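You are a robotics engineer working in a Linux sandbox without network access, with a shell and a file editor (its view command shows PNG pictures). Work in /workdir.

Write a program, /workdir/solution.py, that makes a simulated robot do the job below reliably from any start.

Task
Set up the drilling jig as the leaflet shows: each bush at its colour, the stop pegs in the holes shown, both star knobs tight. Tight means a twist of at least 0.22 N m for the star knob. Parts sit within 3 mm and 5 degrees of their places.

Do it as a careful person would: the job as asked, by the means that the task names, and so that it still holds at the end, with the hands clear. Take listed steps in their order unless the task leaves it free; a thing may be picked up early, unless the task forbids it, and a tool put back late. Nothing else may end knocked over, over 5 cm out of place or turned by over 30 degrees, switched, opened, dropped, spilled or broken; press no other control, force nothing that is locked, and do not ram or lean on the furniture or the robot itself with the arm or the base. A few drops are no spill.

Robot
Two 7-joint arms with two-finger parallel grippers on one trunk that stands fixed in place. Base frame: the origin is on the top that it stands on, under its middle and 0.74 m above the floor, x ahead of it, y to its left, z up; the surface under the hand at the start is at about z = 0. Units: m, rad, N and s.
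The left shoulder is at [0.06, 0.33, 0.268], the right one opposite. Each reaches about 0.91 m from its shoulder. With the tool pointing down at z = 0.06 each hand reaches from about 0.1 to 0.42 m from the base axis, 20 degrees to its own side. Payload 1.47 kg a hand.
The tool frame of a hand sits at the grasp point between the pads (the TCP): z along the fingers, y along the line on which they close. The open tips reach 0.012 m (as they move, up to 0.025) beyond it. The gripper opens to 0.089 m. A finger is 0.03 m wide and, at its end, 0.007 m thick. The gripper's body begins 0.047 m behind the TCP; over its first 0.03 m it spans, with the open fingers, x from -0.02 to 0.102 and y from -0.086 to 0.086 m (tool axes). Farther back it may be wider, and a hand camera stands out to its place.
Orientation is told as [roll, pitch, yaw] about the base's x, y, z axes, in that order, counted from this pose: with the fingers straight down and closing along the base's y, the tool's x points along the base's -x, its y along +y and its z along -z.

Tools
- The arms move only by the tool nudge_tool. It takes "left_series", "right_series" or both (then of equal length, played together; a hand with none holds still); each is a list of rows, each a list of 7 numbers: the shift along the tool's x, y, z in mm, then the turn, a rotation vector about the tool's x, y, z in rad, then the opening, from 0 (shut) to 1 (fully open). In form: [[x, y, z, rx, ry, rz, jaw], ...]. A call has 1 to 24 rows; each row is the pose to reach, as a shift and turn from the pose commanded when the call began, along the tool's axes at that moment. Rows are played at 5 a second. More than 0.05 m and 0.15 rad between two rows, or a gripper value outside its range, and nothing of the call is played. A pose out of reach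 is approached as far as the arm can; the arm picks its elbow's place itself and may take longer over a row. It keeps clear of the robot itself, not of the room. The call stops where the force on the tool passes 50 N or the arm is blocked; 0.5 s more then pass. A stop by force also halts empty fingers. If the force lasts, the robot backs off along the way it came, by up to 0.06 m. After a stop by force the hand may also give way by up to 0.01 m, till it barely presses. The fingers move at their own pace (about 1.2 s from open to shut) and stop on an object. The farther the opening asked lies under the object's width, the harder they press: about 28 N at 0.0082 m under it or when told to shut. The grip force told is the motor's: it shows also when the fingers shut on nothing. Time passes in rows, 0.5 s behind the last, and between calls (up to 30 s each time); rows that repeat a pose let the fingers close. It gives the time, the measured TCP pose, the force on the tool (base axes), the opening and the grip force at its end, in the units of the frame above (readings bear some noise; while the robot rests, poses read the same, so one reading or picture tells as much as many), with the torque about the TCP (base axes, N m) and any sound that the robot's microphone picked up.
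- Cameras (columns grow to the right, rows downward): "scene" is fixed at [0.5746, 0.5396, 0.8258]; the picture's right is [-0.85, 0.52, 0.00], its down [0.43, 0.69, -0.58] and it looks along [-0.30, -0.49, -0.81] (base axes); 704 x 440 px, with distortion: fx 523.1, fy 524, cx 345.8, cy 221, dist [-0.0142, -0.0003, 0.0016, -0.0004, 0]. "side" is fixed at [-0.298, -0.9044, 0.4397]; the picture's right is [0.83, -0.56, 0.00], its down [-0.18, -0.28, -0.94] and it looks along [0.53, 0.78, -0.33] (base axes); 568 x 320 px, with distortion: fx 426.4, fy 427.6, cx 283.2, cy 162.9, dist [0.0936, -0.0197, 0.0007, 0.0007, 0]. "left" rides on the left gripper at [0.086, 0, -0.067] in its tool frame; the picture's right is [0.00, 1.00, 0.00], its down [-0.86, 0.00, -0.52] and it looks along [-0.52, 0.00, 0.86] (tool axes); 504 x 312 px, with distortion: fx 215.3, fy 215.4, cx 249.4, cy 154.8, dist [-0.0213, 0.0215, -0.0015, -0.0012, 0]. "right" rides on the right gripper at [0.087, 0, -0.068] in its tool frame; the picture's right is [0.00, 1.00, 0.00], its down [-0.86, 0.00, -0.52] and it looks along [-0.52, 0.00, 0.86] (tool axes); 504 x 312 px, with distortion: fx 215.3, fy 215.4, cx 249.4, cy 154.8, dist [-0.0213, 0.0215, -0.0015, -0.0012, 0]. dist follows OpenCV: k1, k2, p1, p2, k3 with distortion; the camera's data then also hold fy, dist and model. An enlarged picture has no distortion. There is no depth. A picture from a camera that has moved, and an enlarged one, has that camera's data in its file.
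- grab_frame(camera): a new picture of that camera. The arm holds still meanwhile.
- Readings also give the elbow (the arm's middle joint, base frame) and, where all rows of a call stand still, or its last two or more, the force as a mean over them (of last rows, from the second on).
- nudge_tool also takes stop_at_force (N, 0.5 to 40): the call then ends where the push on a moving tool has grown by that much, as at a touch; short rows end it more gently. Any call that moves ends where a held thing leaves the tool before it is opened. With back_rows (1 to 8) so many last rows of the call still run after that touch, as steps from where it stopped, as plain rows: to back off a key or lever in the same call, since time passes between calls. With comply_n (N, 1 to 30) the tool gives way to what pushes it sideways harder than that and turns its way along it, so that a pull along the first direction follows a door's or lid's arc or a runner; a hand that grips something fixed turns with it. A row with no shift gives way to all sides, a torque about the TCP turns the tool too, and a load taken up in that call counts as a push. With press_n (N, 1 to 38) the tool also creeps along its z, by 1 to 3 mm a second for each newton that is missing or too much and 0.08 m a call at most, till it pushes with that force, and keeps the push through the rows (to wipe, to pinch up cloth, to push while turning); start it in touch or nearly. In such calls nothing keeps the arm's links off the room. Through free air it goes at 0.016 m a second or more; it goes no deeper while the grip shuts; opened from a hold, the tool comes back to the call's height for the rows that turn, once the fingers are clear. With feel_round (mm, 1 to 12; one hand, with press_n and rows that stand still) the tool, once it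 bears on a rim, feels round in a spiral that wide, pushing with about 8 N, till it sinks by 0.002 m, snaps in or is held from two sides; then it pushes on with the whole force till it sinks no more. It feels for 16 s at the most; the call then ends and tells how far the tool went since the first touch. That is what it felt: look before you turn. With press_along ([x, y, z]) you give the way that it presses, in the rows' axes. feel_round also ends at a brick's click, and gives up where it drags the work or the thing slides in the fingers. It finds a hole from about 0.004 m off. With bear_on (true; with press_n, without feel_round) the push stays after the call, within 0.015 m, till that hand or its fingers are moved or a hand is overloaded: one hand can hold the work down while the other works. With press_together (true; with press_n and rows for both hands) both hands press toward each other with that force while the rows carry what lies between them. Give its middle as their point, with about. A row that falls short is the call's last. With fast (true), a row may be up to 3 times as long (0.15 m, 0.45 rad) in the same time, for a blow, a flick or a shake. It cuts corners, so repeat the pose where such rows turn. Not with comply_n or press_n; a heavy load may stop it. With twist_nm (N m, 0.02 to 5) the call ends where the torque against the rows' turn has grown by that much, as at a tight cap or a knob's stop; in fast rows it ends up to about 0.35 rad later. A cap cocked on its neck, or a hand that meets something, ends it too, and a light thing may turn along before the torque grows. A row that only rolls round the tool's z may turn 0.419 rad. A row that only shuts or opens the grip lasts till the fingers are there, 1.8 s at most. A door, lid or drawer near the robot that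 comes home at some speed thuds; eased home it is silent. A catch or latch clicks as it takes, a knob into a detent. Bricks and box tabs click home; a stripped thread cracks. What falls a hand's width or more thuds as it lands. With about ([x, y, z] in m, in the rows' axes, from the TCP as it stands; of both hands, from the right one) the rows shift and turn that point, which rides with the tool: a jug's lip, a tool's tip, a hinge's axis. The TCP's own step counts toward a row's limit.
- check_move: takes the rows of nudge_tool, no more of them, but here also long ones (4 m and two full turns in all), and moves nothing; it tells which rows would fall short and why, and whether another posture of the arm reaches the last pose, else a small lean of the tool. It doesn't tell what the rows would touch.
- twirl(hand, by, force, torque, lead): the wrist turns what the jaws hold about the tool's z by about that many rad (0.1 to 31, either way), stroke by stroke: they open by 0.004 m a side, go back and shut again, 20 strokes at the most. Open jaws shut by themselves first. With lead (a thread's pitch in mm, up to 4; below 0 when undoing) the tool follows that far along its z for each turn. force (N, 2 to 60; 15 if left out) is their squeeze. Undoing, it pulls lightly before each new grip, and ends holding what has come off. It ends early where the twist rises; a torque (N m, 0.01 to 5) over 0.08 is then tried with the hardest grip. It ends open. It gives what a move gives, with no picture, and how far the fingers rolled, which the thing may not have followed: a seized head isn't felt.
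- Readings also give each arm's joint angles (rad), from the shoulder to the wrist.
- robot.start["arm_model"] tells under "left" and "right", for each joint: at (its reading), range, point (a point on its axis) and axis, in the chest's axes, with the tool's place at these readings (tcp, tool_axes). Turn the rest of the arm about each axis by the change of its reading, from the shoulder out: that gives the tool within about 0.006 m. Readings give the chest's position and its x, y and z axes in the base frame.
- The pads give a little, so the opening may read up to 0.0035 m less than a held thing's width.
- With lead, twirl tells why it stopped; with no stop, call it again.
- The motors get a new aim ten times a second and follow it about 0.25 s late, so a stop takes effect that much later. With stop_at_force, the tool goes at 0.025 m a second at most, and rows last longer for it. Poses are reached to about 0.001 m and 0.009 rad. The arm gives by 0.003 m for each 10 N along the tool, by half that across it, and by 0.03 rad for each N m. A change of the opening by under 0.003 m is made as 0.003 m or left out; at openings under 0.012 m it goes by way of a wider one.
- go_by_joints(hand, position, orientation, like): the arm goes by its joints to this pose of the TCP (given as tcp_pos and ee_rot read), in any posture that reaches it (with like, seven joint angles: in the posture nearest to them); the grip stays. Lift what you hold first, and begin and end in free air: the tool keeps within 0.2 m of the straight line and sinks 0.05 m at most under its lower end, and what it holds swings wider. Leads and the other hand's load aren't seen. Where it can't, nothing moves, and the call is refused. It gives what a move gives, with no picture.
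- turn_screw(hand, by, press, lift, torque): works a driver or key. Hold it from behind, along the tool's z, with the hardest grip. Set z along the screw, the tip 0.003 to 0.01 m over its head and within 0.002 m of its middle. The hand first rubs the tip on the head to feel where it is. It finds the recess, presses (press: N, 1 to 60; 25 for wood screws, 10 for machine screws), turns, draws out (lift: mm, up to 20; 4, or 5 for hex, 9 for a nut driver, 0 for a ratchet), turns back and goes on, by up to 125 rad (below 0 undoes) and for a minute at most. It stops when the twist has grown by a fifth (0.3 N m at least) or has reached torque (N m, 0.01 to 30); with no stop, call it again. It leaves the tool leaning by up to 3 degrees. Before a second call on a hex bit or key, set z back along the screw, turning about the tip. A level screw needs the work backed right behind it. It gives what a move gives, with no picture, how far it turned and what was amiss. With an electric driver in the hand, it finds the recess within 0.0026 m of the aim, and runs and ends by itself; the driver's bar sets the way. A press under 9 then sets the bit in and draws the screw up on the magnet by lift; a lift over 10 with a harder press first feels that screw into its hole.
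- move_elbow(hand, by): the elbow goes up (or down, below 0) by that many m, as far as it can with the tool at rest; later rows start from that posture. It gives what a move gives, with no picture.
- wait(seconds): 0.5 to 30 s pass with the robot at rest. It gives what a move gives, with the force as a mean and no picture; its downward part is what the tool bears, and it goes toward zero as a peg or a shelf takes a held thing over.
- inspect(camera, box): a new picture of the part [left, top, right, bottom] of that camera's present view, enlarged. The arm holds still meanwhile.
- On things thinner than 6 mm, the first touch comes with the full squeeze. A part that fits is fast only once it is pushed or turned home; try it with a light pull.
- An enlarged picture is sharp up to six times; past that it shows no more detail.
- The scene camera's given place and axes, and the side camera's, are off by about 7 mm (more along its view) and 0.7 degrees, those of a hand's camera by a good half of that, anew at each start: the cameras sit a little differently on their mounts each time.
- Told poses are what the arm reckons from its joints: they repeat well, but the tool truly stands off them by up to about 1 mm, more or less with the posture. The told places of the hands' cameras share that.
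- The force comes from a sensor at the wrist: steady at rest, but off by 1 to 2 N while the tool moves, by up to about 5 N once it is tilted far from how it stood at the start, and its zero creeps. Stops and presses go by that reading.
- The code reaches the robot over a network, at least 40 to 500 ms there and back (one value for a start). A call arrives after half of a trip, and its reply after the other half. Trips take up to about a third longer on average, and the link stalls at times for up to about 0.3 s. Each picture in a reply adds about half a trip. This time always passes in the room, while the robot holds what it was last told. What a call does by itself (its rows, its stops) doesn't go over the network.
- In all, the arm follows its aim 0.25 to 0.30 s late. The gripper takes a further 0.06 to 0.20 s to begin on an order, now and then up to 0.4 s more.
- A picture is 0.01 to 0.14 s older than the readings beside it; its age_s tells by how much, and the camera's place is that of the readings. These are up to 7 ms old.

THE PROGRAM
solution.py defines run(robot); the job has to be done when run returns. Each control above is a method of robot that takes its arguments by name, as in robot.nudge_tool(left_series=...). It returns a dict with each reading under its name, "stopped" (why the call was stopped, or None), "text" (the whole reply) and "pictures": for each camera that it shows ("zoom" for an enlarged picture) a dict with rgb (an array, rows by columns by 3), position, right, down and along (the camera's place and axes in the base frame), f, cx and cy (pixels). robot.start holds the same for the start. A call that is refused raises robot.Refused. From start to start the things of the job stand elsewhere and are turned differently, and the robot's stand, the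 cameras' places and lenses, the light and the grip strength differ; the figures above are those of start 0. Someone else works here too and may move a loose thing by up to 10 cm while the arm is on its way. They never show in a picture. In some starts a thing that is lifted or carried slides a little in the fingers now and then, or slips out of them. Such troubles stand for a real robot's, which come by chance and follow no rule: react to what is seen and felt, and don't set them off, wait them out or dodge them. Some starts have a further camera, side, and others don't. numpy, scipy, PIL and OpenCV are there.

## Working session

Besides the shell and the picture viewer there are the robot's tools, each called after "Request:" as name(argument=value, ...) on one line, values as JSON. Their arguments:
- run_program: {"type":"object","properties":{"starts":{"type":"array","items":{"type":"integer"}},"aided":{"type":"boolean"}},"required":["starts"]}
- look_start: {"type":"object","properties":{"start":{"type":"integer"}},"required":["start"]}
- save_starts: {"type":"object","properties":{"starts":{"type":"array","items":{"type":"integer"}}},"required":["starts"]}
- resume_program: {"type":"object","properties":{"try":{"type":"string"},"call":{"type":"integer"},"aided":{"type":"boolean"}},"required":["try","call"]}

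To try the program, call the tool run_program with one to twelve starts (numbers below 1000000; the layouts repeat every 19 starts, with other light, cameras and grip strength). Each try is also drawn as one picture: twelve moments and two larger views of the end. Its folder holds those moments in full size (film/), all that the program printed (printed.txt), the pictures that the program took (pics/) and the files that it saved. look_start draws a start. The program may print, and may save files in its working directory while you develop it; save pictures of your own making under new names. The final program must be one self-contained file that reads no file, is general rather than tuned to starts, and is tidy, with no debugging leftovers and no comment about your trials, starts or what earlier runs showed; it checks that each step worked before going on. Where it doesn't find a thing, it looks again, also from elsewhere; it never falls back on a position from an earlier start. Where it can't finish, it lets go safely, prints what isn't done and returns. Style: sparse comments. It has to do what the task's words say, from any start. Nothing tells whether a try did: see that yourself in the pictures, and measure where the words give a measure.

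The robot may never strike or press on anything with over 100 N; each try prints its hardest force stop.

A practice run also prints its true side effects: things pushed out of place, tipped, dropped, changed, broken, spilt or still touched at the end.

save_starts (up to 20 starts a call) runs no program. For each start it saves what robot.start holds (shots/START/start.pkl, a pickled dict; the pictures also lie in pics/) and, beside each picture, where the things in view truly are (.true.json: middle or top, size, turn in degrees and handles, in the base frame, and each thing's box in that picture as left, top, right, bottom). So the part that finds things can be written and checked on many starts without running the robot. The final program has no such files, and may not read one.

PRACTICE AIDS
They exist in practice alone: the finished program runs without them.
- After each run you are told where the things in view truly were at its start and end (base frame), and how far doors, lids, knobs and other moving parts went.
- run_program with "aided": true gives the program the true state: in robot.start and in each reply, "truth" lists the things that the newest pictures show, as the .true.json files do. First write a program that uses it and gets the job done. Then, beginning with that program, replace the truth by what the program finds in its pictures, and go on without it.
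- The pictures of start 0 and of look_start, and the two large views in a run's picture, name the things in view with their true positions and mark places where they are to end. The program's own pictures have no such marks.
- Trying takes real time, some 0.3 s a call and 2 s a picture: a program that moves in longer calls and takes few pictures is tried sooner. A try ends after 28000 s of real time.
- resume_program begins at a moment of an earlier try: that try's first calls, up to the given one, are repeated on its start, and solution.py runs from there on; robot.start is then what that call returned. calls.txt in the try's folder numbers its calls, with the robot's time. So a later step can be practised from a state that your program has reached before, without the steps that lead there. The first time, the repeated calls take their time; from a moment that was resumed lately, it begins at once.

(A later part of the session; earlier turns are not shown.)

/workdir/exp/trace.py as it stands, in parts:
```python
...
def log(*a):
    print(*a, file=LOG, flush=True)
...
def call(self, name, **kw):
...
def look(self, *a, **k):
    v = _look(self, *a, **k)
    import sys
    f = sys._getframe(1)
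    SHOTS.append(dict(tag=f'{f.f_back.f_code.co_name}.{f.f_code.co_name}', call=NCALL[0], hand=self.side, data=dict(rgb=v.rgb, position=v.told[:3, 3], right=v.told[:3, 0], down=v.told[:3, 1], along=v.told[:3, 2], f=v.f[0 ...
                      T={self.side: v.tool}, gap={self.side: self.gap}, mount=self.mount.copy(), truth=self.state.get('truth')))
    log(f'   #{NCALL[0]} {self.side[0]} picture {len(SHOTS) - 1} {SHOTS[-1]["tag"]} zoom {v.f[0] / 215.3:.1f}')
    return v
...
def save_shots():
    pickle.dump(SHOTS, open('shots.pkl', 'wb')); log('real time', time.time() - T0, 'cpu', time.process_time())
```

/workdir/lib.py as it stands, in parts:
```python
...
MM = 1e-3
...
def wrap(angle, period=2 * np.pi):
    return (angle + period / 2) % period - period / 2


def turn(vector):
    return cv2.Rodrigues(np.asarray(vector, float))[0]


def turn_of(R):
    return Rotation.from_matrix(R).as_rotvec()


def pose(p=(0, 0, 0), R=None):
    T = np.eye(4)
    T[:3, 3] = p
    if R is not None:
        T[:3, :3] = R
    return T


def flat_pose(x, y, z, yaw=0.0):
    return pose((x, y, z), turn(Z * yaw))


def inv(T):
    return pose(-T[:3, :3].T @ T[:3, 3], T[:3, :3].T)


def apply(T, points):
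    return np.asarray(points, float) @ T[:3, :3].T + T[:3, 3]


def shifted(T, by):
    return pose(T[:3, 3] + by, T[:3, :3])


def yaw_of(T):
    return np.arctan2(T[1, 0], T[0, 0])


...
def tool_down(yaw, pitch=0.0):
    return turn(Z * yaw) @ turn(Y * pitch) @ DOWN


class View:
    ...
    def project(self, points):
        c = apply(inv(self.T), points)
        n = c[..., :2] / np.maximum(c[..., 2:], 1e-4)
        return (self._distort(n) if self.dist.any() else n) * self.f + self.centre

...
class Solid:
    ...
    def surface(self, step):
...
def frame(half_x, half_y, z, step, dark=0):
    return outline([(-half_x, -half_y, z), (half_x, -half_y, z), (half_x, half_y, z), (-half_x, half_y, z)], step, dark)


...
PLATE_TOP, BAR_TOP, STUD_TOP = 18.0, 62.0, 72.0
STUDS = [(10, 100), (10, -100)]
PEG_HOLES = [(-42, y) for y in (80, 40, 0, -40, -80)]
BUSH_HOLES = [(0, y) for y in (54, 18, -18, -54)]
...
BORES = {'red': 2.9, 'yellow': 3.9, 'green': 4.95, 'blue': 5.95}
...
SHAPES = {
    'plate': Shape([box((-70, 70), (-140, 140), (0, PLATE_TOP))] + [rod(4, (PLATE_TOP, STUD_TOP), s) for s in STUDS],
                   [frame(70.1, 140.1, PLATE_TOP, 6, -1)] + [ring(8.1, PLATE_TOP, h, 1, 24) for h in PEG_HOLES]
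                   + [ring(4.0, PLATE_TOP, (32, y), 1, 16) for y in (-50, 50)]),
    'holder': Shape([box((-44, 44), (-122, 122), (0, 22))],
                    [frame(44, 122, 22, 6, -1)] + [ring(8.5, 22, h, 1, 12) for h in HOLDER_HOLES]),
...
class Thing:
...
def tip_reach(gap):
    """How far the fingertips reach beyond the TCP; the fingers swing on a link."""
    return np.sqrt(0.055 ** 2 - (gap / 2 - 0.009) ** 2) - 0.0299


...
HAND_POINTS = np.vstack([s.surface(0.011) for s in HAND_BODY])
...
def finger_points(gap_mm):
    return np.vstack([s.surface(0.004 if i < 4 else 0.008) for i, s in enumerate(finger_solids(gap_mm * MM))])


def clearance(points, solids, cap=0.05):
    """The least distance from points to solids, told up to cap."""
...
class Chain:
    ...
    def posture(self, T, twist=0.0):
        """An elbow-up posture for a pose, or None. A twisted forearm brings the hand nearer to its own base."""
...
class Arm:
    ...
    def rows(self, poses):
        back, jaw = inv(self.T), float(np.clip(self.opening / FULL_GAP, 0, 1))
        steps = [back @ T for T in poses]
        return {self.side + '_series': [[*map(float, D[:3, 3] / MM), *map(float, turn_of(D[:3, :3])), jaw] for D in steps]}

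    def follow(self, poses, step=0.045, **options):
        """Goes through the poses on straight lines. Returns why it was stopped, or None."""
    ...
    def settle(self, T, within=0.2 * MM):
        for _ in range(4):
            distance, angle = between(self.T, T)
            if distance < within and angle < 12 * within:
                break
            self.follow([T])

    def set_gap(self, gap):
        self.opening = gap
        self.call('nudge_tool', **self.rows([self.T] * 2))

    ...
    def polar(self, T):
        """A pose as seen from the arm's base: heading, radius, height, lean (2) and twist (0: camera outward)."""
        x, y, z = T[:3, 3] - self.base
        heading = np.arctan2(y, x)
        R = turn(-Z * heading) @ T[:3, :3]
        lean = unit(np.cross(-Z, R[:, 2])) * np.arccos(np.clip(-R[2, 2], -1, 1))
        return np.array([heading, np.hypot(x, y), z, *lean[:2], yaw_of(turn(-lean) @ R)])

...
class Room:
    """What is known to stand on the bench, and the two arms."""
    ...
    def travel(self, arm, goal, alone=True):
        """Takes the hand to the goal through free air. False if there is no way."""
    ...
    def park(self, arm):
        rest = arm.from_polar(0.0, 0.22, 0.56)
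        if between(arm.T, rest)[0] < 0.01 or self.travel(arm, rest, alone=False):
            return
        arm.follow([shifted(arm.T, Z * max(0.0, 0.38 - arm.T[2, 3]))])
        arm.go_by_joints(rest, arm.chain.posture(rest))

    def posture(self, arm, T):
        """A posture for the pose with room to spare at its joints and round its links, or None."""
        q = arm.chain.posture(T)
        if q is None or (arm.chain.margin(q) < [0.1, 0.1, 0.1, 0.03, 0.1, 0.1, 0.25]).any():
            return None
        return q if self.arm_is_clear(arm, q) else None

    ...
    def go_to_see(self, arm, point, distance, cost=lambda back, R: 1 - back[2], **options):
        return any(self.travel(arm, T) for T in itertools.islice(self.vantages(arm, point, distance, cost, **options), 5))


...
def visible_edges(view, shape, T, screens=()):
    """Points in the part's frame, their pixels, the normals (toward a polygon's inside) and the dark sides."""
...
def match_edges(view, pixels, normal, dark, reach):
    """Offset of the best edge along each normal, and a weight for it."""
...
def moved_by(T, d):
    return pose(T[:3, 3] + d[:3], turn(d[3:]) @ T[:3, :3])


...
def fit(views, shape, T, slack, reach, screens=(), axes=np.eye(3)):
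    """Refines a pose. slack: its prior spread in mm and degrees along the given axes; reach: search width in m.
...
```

```bash
cd /workdir; cat > src/50_handle.py <<'EOF'
# ---------------------------------------------------------------- picking and placing

# Per kind, in mm: width between the pads, height of the fingertips on the part, its way from first touch to its seat.
HOLDS = {'fence': (18, 18.0, 13.0), 'riser': (36, 10.0, STUD_TOP - PLATE_TOP), 'bar': (38, 1.0, STUD_TOP - 48),
         'washer': (24, -3.0, STUD_TOP - BAR_TOP), 'knob': (35, 9.0, STUD_TOP - BAR_TOP - 2.5), 'peg': (22, 16.5, 14.0),
         **{colour: (22, 15.2, 13.5) for colour in BORES}}
TURNS = {'fence': 2, 'bar': 2, 'riser': 4, 'knob': 6}


def grasp_pose(kind, yaw, lean=0.0, side=0.0, along=0.0, low=None):
    """The part's pose in the tool's frame. side: where its axis crosses the pads' ends, toward their lower corner."""
    width, usual, _ = HOLDS[kind]
    height = (usual if low is None else low) + (16 - side) * np.sin(abs(lean))
    R = tool_down(yaw, lean)
    on_pads = np.array([-np.copysign(side, lean) * MM, 0, tip_reach(width * MM)])
    return inv(pose(np.array([0, along, height]) * MM - R @ on_pads, R))


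def upright_grasps(thing):
    """(cost, grasp) for a part that stands as it will in the jig."""
    n = TURNS.get(thing.kind, 24)
    first = np.pi / 2 if n == 2 else 0.0
    leans = [(0.0, 0, 0.0), (0.0, 7, 0.2), (0.0, -7, 0.2)] + [(s * lean, 8, 2.5 * lean) for lean in (0.15, 0.3, 0.45) for s in (-1, 1)]
    for k, (lean, side, cost), along in itertools.product(range(n), leans, (0, -25, 25) if n == 2 else (0,)):
        yield cost + abs(along) / 50, grasp_pose(thing.kind, first + 2 * np.pi * k / n, lean, side, along)


def corners_of(thing, T=None, grow=1.25):
    points = np.vstack([s.surface(1.0) for s in thing.solids(T)])
    middle = (points.min(0) + points.max(0)) / 2
    return middle + (points - middle) * grow


class Hands:
    """Takes parts and sets them down."""

    def __init__(self, room):
        self.room = room

    def hand_room(self, T, gap, solids, rise=(0.0, 0.02, 0.05)):
        """Free space round the hand at a pose and on its way down to it; the body counts as needing 5 mm more."""
        fingers, least = finger_points(round(gap / MM)), 0.012
        for dz in rise:
            at = shifted(T, Z * dz)
            least = min(clearance(apply(at, fingers), solids, least), clearance(apply(at, HAND_POINTS), solids, least + 0.005) - 0.005)
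            if least < 0:
                break
        return least

    def pose_cost(self, arm, T, gaps, solids):
        """What speaks against a tool pose (None if it can't be had), and the opening to use there."""
        if abs(arm.polar(T)[5]) > 2.7:
            return None, None
        room, gap = max((self.hand_room(T, g, solids) + 0.15 * g, g) for g in gaps)
        room -= 0.15 * gap
        if room < 0.8 * MM:
            return None, None
        return 1.2 * np.exp(-room / 0.002) + 0.1 * (arm.polar(T)[5] / 2) ** 4 + 30 * (max(gaps) - gap), gap

    def screens(self, without=()):
        return [s for t in self.room.things if t not in without for s in t.solids()]

    def measure_held(self, arm):
        thing = arm.held
        thing.T = arm.T @ arm.grasp
        view = arm.look(corners_of(thing))
        T, score = fit([view], thing.shape, view.tool @ arm.grasp, (3, 1, 3, 1, 4, 1), 3 * MM, axes=view.tool[:3, :3])
        log('held', thing.kind, round(score, 2), (inv(view.tool) @ T)[:3, 3] * 1e3 - arm.grasp[:3, 3] * 1e3, np.degrees(turn_of((inv(view.tool) @ T)[:3, :3] @ arm.grasp[:3, :3].T)))
        arm.grasp = inv(view.tool) @ T
        return score
EOF
cat > exp/e4.py <<'EOF'
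NAMES = {'pinned fence': ('fence', 18.5), 'riser block': ('riser', 15), 'guide bar': ('bar', 7), 'wide washer': ('washer', 1.25), 'star knob': ('knob', 12.5), 'brass stop peg': ('peg', 16), 'bush holder': ('holder', 11), **{c + ' drill bush': (c, 13.25) for c in BORES}}
def from_truth(room, truth):
    for t in truth:
        yaw = np.radians(t['yaw'])
        if t['name'] == 'leaflet':
            room.leaflet = flat_pose(*t['centre'][:2], 0, yaw + np.pi / 2) @ pose((-0.0965, 0, 0))
        if t['name'] in NAMES:
            kind, h = NAMES[t['name']]
            if kind in ('fence', 'bar', 'holder'): yaw += np.pi / 2
            room.things.append(Thing(kind, flat_pose(*t['centre'][:2], t['centre'][2] - h * MM, yaw)))

def calibrate(room, arm):
    T = room.plate.T; views = []
    c = apply(T, [0, 0, 0.018])
    for yaw, pitch, d, dy in ((0, 0.54, 0.36, 0), (0, 0.2, 0.19, 0.08), (0, 0.2, 0.19, -0.08), (1.57, 0.0, 0.22, 0), (3.14, 0.3, 0.19, 0.08), (3.14, 0.3, 0.19, -0.08), (-1.57, 0.0, 0.22, 0), (-1.57, 0.5, 0.3, 0)):
        if room.go_to_see(arm, c + Y * dy, d, lambda back, R: abs(wrap(yaw_of(R) - np.pi - yaw)), pitches=(pitch,)):
            views.append(arm.look(corners_of(room.plate, grow=1.05)))
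    sh = SHAPES['plate']; M = np.eye(4)
    for reach in (0.006, 0.003, 0.001, 0.001):
        obs = []
        for v in views:
            v.mount = M
            own, _ = fit([v], sh, T, (4, 4, 4, 0.3, 0.3, 1), reach)
            p, u, n, dk = visible_edges(v, sh, own); o, w = match_edges(v, u, n, dk, 2.0)
            obs.append((v, p, u + o[:, None] * n, n, w))
        def res(x):
            Mx = M @ pose(x[:3] * MM, turn(x[3:6] * MM)); Tn = moved_by(T, np.r_[x[6:9], 0, 0, x[9]] * MM); r = []
            for v, p, u, n, w in obs:
                v.mount = Mx; r.append(((v.project(apply(Tn, p)) - u) * n).sum(1) * w)
            return np.r_[np.concatenate(r), x * 0.05]
        x = least_squares(res, np.zeros(10), loss='soft_l1', f_scale=0.5).x
        M = M @ pose(x[:3] * MM, turn(x[3:6] * MM)); T = moved_by(T, np.r_[x[6:9], 0, 0, x[9]] * MM)
    arm.mount = M; room.plate.T = T
    log('calibrated', arm.side, len(views), M[:3, 3] * 1e3, np.degrees(turn_of(M[:3, :3])), T[:3, 3] * 1e3, np.degrees(yaw_of(T)))

def do(room, H, arm, thing, goal, offsets=(0,), base=None):
    base = base or room.plate
    width, low, entry = HOLDS[thing.kind]; width *= MM; entry *= MM
    solids = room.solids([thing]); best = []
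    n = TURNS.get(thing.kind, 12)
    for cost, G in upright_grasps(thing):
        if cost > 0.8: continue
        c, gap = H.pose_cost(arm, thing.T @ inv(G), [width + 0.008, width + 0.014], solids)
        if c is not None: best.append((cost + c, len(best), G, gap))
    for _, _, G, gap in sorted(best):
        if room.posture(arm, thing.T @ inv(G)) is None: continue
        places = [(H.pose_cost(arm, g @ inv(G), [width + 0.006], solids)[0], k, g) for k in range(n) for g in [goal @ flat_pose(0, 0, 0, 2 * np.pi * k / n)] if not (thing.kind == 'bar' and k)]
        places = [p for p in places if p[0] is not None and room.posture(arm, p[2] @ inv(G)) is not None]
        if places and room.travel(arm, shifted(thing.T @ inv(G), Z * (0.12 if n == 2 else 0.07))): break
    else:
        log('no grasp', thing.kind); return
    goal = min(places)[2]
    arm.set_gap(gap + 0.02)
    v = arm.look(corners_of(thing, grow=1.3))
    T, sc = fit([v], thing.shape, thing.T, (3, 3, 0.3, 0, 0, 3), 3 * MM); log('seen', thing.kind, round(sc, 2), (T - thing.T)[:3, 3] * 1e3); thing.T = T
    arm.opening = gap
    at = T @ inv(G)
    arm.follow([shifted(at, Z * 0.03)]); arm.settle(shifted(at, Z * 0.03), 0.4 * MM)
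    arm.follow([at], step=0.01, stop_at_force=10)
    arm.set_gap(0.0 if thing.kind != 'washer' else width - 0.009)
    arm.held, arm.grasp = thing, inv(arm.T) @ thing.T
    arm.follow([shifted(arm.T, Z * 0.07)], step=0.02)
    H.measure_held(arm)
    rel = inv(base.T) @ goal
    log(room.travel(arm, shifted(goal @ inv(arm.grasp), Z * (entry + 0.06))))
    H.measure_held(arm)
    v = arm.look(goal[:3, 3] + np.array([[x, y, 0] for x in (-.06, .06) for y in (-.06, .06)]))
    T, sc = fit([v], base.shape, base.T, (1, 1, 0.4, 0, 0, 0.3), 1.5 * MM, H.screens([base])); log('base', round(sc, 2), (T - base.T)[:3, 3] * 1e3, np.degrees(yaw_of(T)))
    goal = T @ rel
    for off in offsets:
        at = shifted(goal, X * off * MM) @ inv(arm.grasp)
        above = shifted(at, Z * (entry + 0.005))
        arm.follow([above]); arm.settle(above, 0.15 * MM)
        if off == offsets[0]: arm.look(corners_of(thing, goal @ pose((0, 0, entry)), 1.5))
        end = {'washer': 0.004, 'knob': -0.001}.get(thing.kind, -0.001)
        st = arm.follow([shifted(at, Z * end)], step=0.005, stop_at_force=8)
        log('INSERT', thing.kind, 'off', off, 'left to go', ((arm.T @ arm.grasp)[:3, 3] - goal[:3, 3]) * 1e3, 'F', arm.force, st)
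        if off != offsets[-1]: arm.follow([shifted(arm.T, Z * (above[2, 3] - arm.T[2, 3]))], step=0.01)
    if thing.kind == 'knob':
        for i in range(3):
            r = arm.call('twirl', hand=arm.side, by=12.0, force=15, torque=0.35, lead=1.25); log(r['text'][-400:])
            if 'twist' in r['text']: break
    elif thing.kind != 'washer':
        arm.call('nudge_tool', **arm.rows([arm.T] * 6), press_n=15)
        log('PRESSED', ((arm.T @ arm.grasp)[:3, 3] - goal[:3, 3]) * 1e3, arm.force)
    arm.set_gap(width + 0.008); arm.held = None; thing.T = goal
    arm.follow([shifted(arm.T, Z * 0.08)], step=0.02)
    arm.set_gap(0.07)
    v = arm.look(corners_of(thing, grow=1.4))
    T, sc = fit([v], thing.shape, thing.T, (2, 2, 3, 0, 0, 3), 3 * MM); log('after', thing.kind, round(sc, 2), (T - thing.T)[:3, 3] * 1e3)
    if thing.kind == 'bar': thing.T = T

def run(robot):
    room = Room(robot); H = Hands(room); L, R = room.arms
    try:
        for arm in room.arms:
            arm.follow([shifted(arm.T, Z * max(0.0, 0.37 - arm.T[2, 3]))])
        for arm in room.arms:
            room.park(arm)
        room.plate = Thing('plate', flat_pose(0.355, 0.05, 0)); room.things.append(room.plate)
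        from_truth(room, robot.start['truth'])
        for arm in room.arms: calibrate(room, arm)
        get = lambda k: [t for t in room.things if t.kind == k]
        at = lambda x, y, z: room.plate.T @ pose(np.array([x, y, z]) * MM)
        OFF = (2.5, 1.5, 0.8, 0)
        do(room, H, R, get('fence')[0], at(32, 0, 5), OFF)
        for t, s, o in zip(get('riser'), STUDS, (OFF, (0,))): do(room, H, L, t, at(*s, 18), o)
        bar = get('bar')[0]
        do(room, H, L, bar, at(10, 0, 48), OFF)
        for t, s, o in zip(get('washer'), STUDS, (OFF, (0,))): do(room, H, L, t, at(*s, 62), o)
        for t, s, o in zip(get('knob'), STUDS, ((1.5, 0), (0,))): do(room, H, R, t, at(*s, 64.5), o)
        for c, h, o in zip(BORES, BUSH_HOLES, (OFF, (0,), (0,), (0,))): do(room, H, R, get(c)[0], bar.T @ pose(np.array([*h, 0.5]) * MM), o, bar)
        for t, s, o in zip(get('peg'), PEG_HOLES[1:], (OFF, (0,))): do(room, H, R, t, at(*s, 4), o)
        room.park(R)
    finally:
        save_shots()
EOF
./mk exp/trace.py exp/e4.py
```

```text
1005 solution.py
```

Request:
run_program(starts=[4], aided=true)

```text
start 4: the program ran to its end; ended at 895 s after 514 calls; force stops 0; side effects: none; picture: runs/009_start4/film.png
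truly, at the start (base frame, m): pinned fence middle [0.236, -0.424, 0.019], turned -86.0 degrees; red drill bush middle [0.514, -0.281, 0.013], turned 153.0 degrees; yellow drill bush middle [0.398, -0.196, 0.022], turned 117.0 degrees; green drill bush middle [0.398, -0.275, 0.022], turned -90.0 degrees; blue drill bush middle [0.482, -0.178, 0.013], turned 72.0 degrees; guide bar middle [0.437, 0.304, 0.027], turned -84.0 degrees; riser block middle [0.298, 0.442, 0.015], turned 164.0 degrees; wide washer middle [0.288, 0.333, 0.023], turned -107.0 degrees; brass stop peg middle [0.539, -0.425, 0.016], turned 8.0 degrees; riser block middle [0.138, 0.051, 0.015], turned -70.0 degrees; wide washer middle [0.275, 0.287, 0.023], turned -107.0 degrees; brass stop peg middle [0.569, -0.325, 0.016], turned 87.0 degrees; star knob middle [0.241, -0.142, 0.013], turned -128.0 degrees; star knob middle [0.252, -0.224, 0.013], turned -59.0 degrees; bush holder middle [0.422, -0.255, 0.011], turned -90.0 degrees; leaflet middle [0.62, 0.022, 0.133], turned -93.0 degrees
truly, at the end (base frame, m): pinned fence middle [0.387, 0.05, 0.024], turned 90.0 degrees; red drill bush middle [0.366, 0.105, 0.068], turned -151.0 degrees; yellow drill bush middle [0.361, 0.064, 0.069], turned 157.0 degrees; green drill bush middle [0.363, 0.027, 0.069], turned -35.0 degrees; blue drill bush middle [0.366, -0.003, 0.071], turned 150.0 degrees; guide bar middle [0.365, 0.05, 0.055], turned -90.0 degrees; riser block middle [0.365, 0.15, 0.033], turned 90.0 degrees; wide washer middle [0.288, 0.333, 0.023], turned -107.0 degrees; brass stop peg middle [0.313, 0.09, 0.02], turned 30.0 degrees; riser block middle [0.366, -0.05, 0.033], turned -180.0 degrees; wide washer middle [0.275,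 0.287, 0.023], turned -107.0 degrees; brass stop peg middle [0.3, 0.039, 0.029], turned 140.0 degrees; star knob middle [0.365, 0.15, 0.079], turned 82.0 degrees; star knob middle [0.365, -0.05, 0.077], turned 97.0 degrees
```

```bash
cd /workdir && ls -la . src exp runs && wc -l src/* exp/*
```

```text
.:
total 172
drwxr-xr-x 10 agent agent  4096 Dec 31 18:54 .
drwxr-xr-x 22 root  root   4096 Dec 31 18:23 ..
drwxr-xr-x  2 agent agent  4096 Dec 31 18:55 __pycache__
-rw-r--r--  1 agent agent  2769 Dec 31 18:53 dev.py
drwxr-xr-x  2 agent agent  4096 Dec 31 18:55 exp
-rw-r--r--  1 agent agent 37770 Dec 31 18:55 lib.py
-rwxr-xr-x  1 agent agent   361 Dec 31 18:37 mk
drwxr-xr-x  2 agent agent  4096 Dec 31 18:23 pics
drwxr-xr-x 13 agent agent  4096 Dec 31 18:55 runs
-rw-r--r--  1 agent agent   841 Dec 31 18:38 sheet.py
drwxr-xr-x 21 agent agent  4096 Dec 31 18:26 shots
-rw-r--r--  1 agent agent 46812 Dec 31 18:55 solution.py
drwxr-xr-x  2 agent agent  4096 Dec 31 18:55 src
drwxr-xr-x  3 agent agent  4096 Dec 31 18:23 start0
-rw-r--r--  1 agent agent  1073 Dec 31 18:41 t1.py
-rw-r--r--  1 agent agent  2919 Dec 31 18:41 t2.py
-rw-r--r--  1 agent agent   591 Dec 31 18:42 t3.py
-rw-r--r--  1 agent agent   843 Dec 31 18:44 t4.py
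-rw-r--r--  1 agent agent   437 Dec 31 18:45 t5.py
-rw-r--r--  1 agent agent   260 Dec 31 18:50 t6.py
-rw-r--r--  1 agent agent  1530 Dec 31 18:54 t7.py
drwxr-xr-x  2 agent agent  4096 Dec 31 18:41 tmp

exp:
total 36
drwxr-xr-x  2 agent agent 4096 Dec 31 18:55 .
drwxr-xr-x 10 agent agent 4096 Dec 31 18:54 ..
-rw-r--r--  1 agent agent 3598 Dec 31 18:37 base.py
-rw-r--r--  1 agent agent 2105 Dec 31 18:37 e1.py
-rw-r--r--  1 agent agent 2041 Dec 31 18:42 e2.py
-rw-r--r--  1 agent agent 1951 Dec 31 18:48 e3.py
-rw-r--r--  1 agent agent 7093 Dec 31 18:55 e4.py
-rw-r--r--  1 agent agent 1945 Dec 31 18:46 trace.py

runs:
total 52
drwxr-xr-x 13 agent agent 4096 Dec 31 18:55 .
drwxr-xr-x 10 agent agent 4096 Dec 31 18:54 ..
drwxr-xr-x  4 agent agent 4096 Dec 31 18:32 002_start9
drwxr-xr-x  4 agent agent 4096 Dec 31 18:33 003_start9
drwxr-xr-x  4 agent agent 4096 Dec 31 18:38 004_start17
drwxr-xr-x  4 agent agent 4096 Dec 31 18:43 005_start1
drwxr-xr-x  4 agent agent 4096 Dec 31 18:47 006_start2
drwxr-xr-x  4 agent agent 4096 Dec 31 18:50 007_start2
drwxr-xr-x  4 agent agent 4096 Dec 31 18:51 008_start21
drwxr-xr-x  4 agent agent 4096 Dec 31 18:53 008_start27
drwxr-xr-x  4 agent agent 4096 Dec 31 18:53 008_start33
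drwxr-xr-x  4 agent agent 4096 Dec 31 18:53 008_start37
drwxr-xr-x  4 agent agent 4096 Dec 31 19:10 009_start4

src:
total 68
drwxr-xr-x  2 agent agent 4096 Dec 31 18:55 .
drwxr-xr-x 10 agent agent 4096 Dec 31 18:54 ..
-rw-r--r--  1 agent agent  342 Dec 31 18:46 00_head.py
-rw-r--r--  1 agent agent 3231 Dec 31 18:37 10_geom.py
-rw-r--r--  1 agent agent 4344 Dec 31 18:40 12_solids.py
-rw-r--r--  1 agent agent 4793 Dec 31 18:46 14_parts.py
-rw-r--r--  1 agent agent  360 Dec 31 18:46 16_leaflet_geom.py
-rw-r--r--  1 agent agent 2730 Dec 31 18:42 20_chain.py
-rw-r--r--  1 agent agent 6100 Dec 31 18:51 22_arm.py
-rw-r--r--  1 agent agent 7575 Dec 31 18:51 24_room.py
-rw-r--r--  1 agent agent 4768 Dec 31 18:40 30_fit.py
-rw-r--r--  1 agent agent 3509 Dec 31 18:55 50_handle.py
   13 src/00_head.py
  107 src/10_geom.py
  101 src/12_solids.py
  109 src/14_parts.py
    5 src/16_leaflet_geom.py
   54 src/20_chain.py
  142 src/22_arm.py
  134 src/24_room.py
   97 src/30_fit.py
   70 src/50_handle.py
   66 exp/base.py
   33 exp/e1.py
   42 exp/e2.py
   33 exp/e3.py
  116 exp/e4.py
   35 exp/trace.py
 1157 total
```

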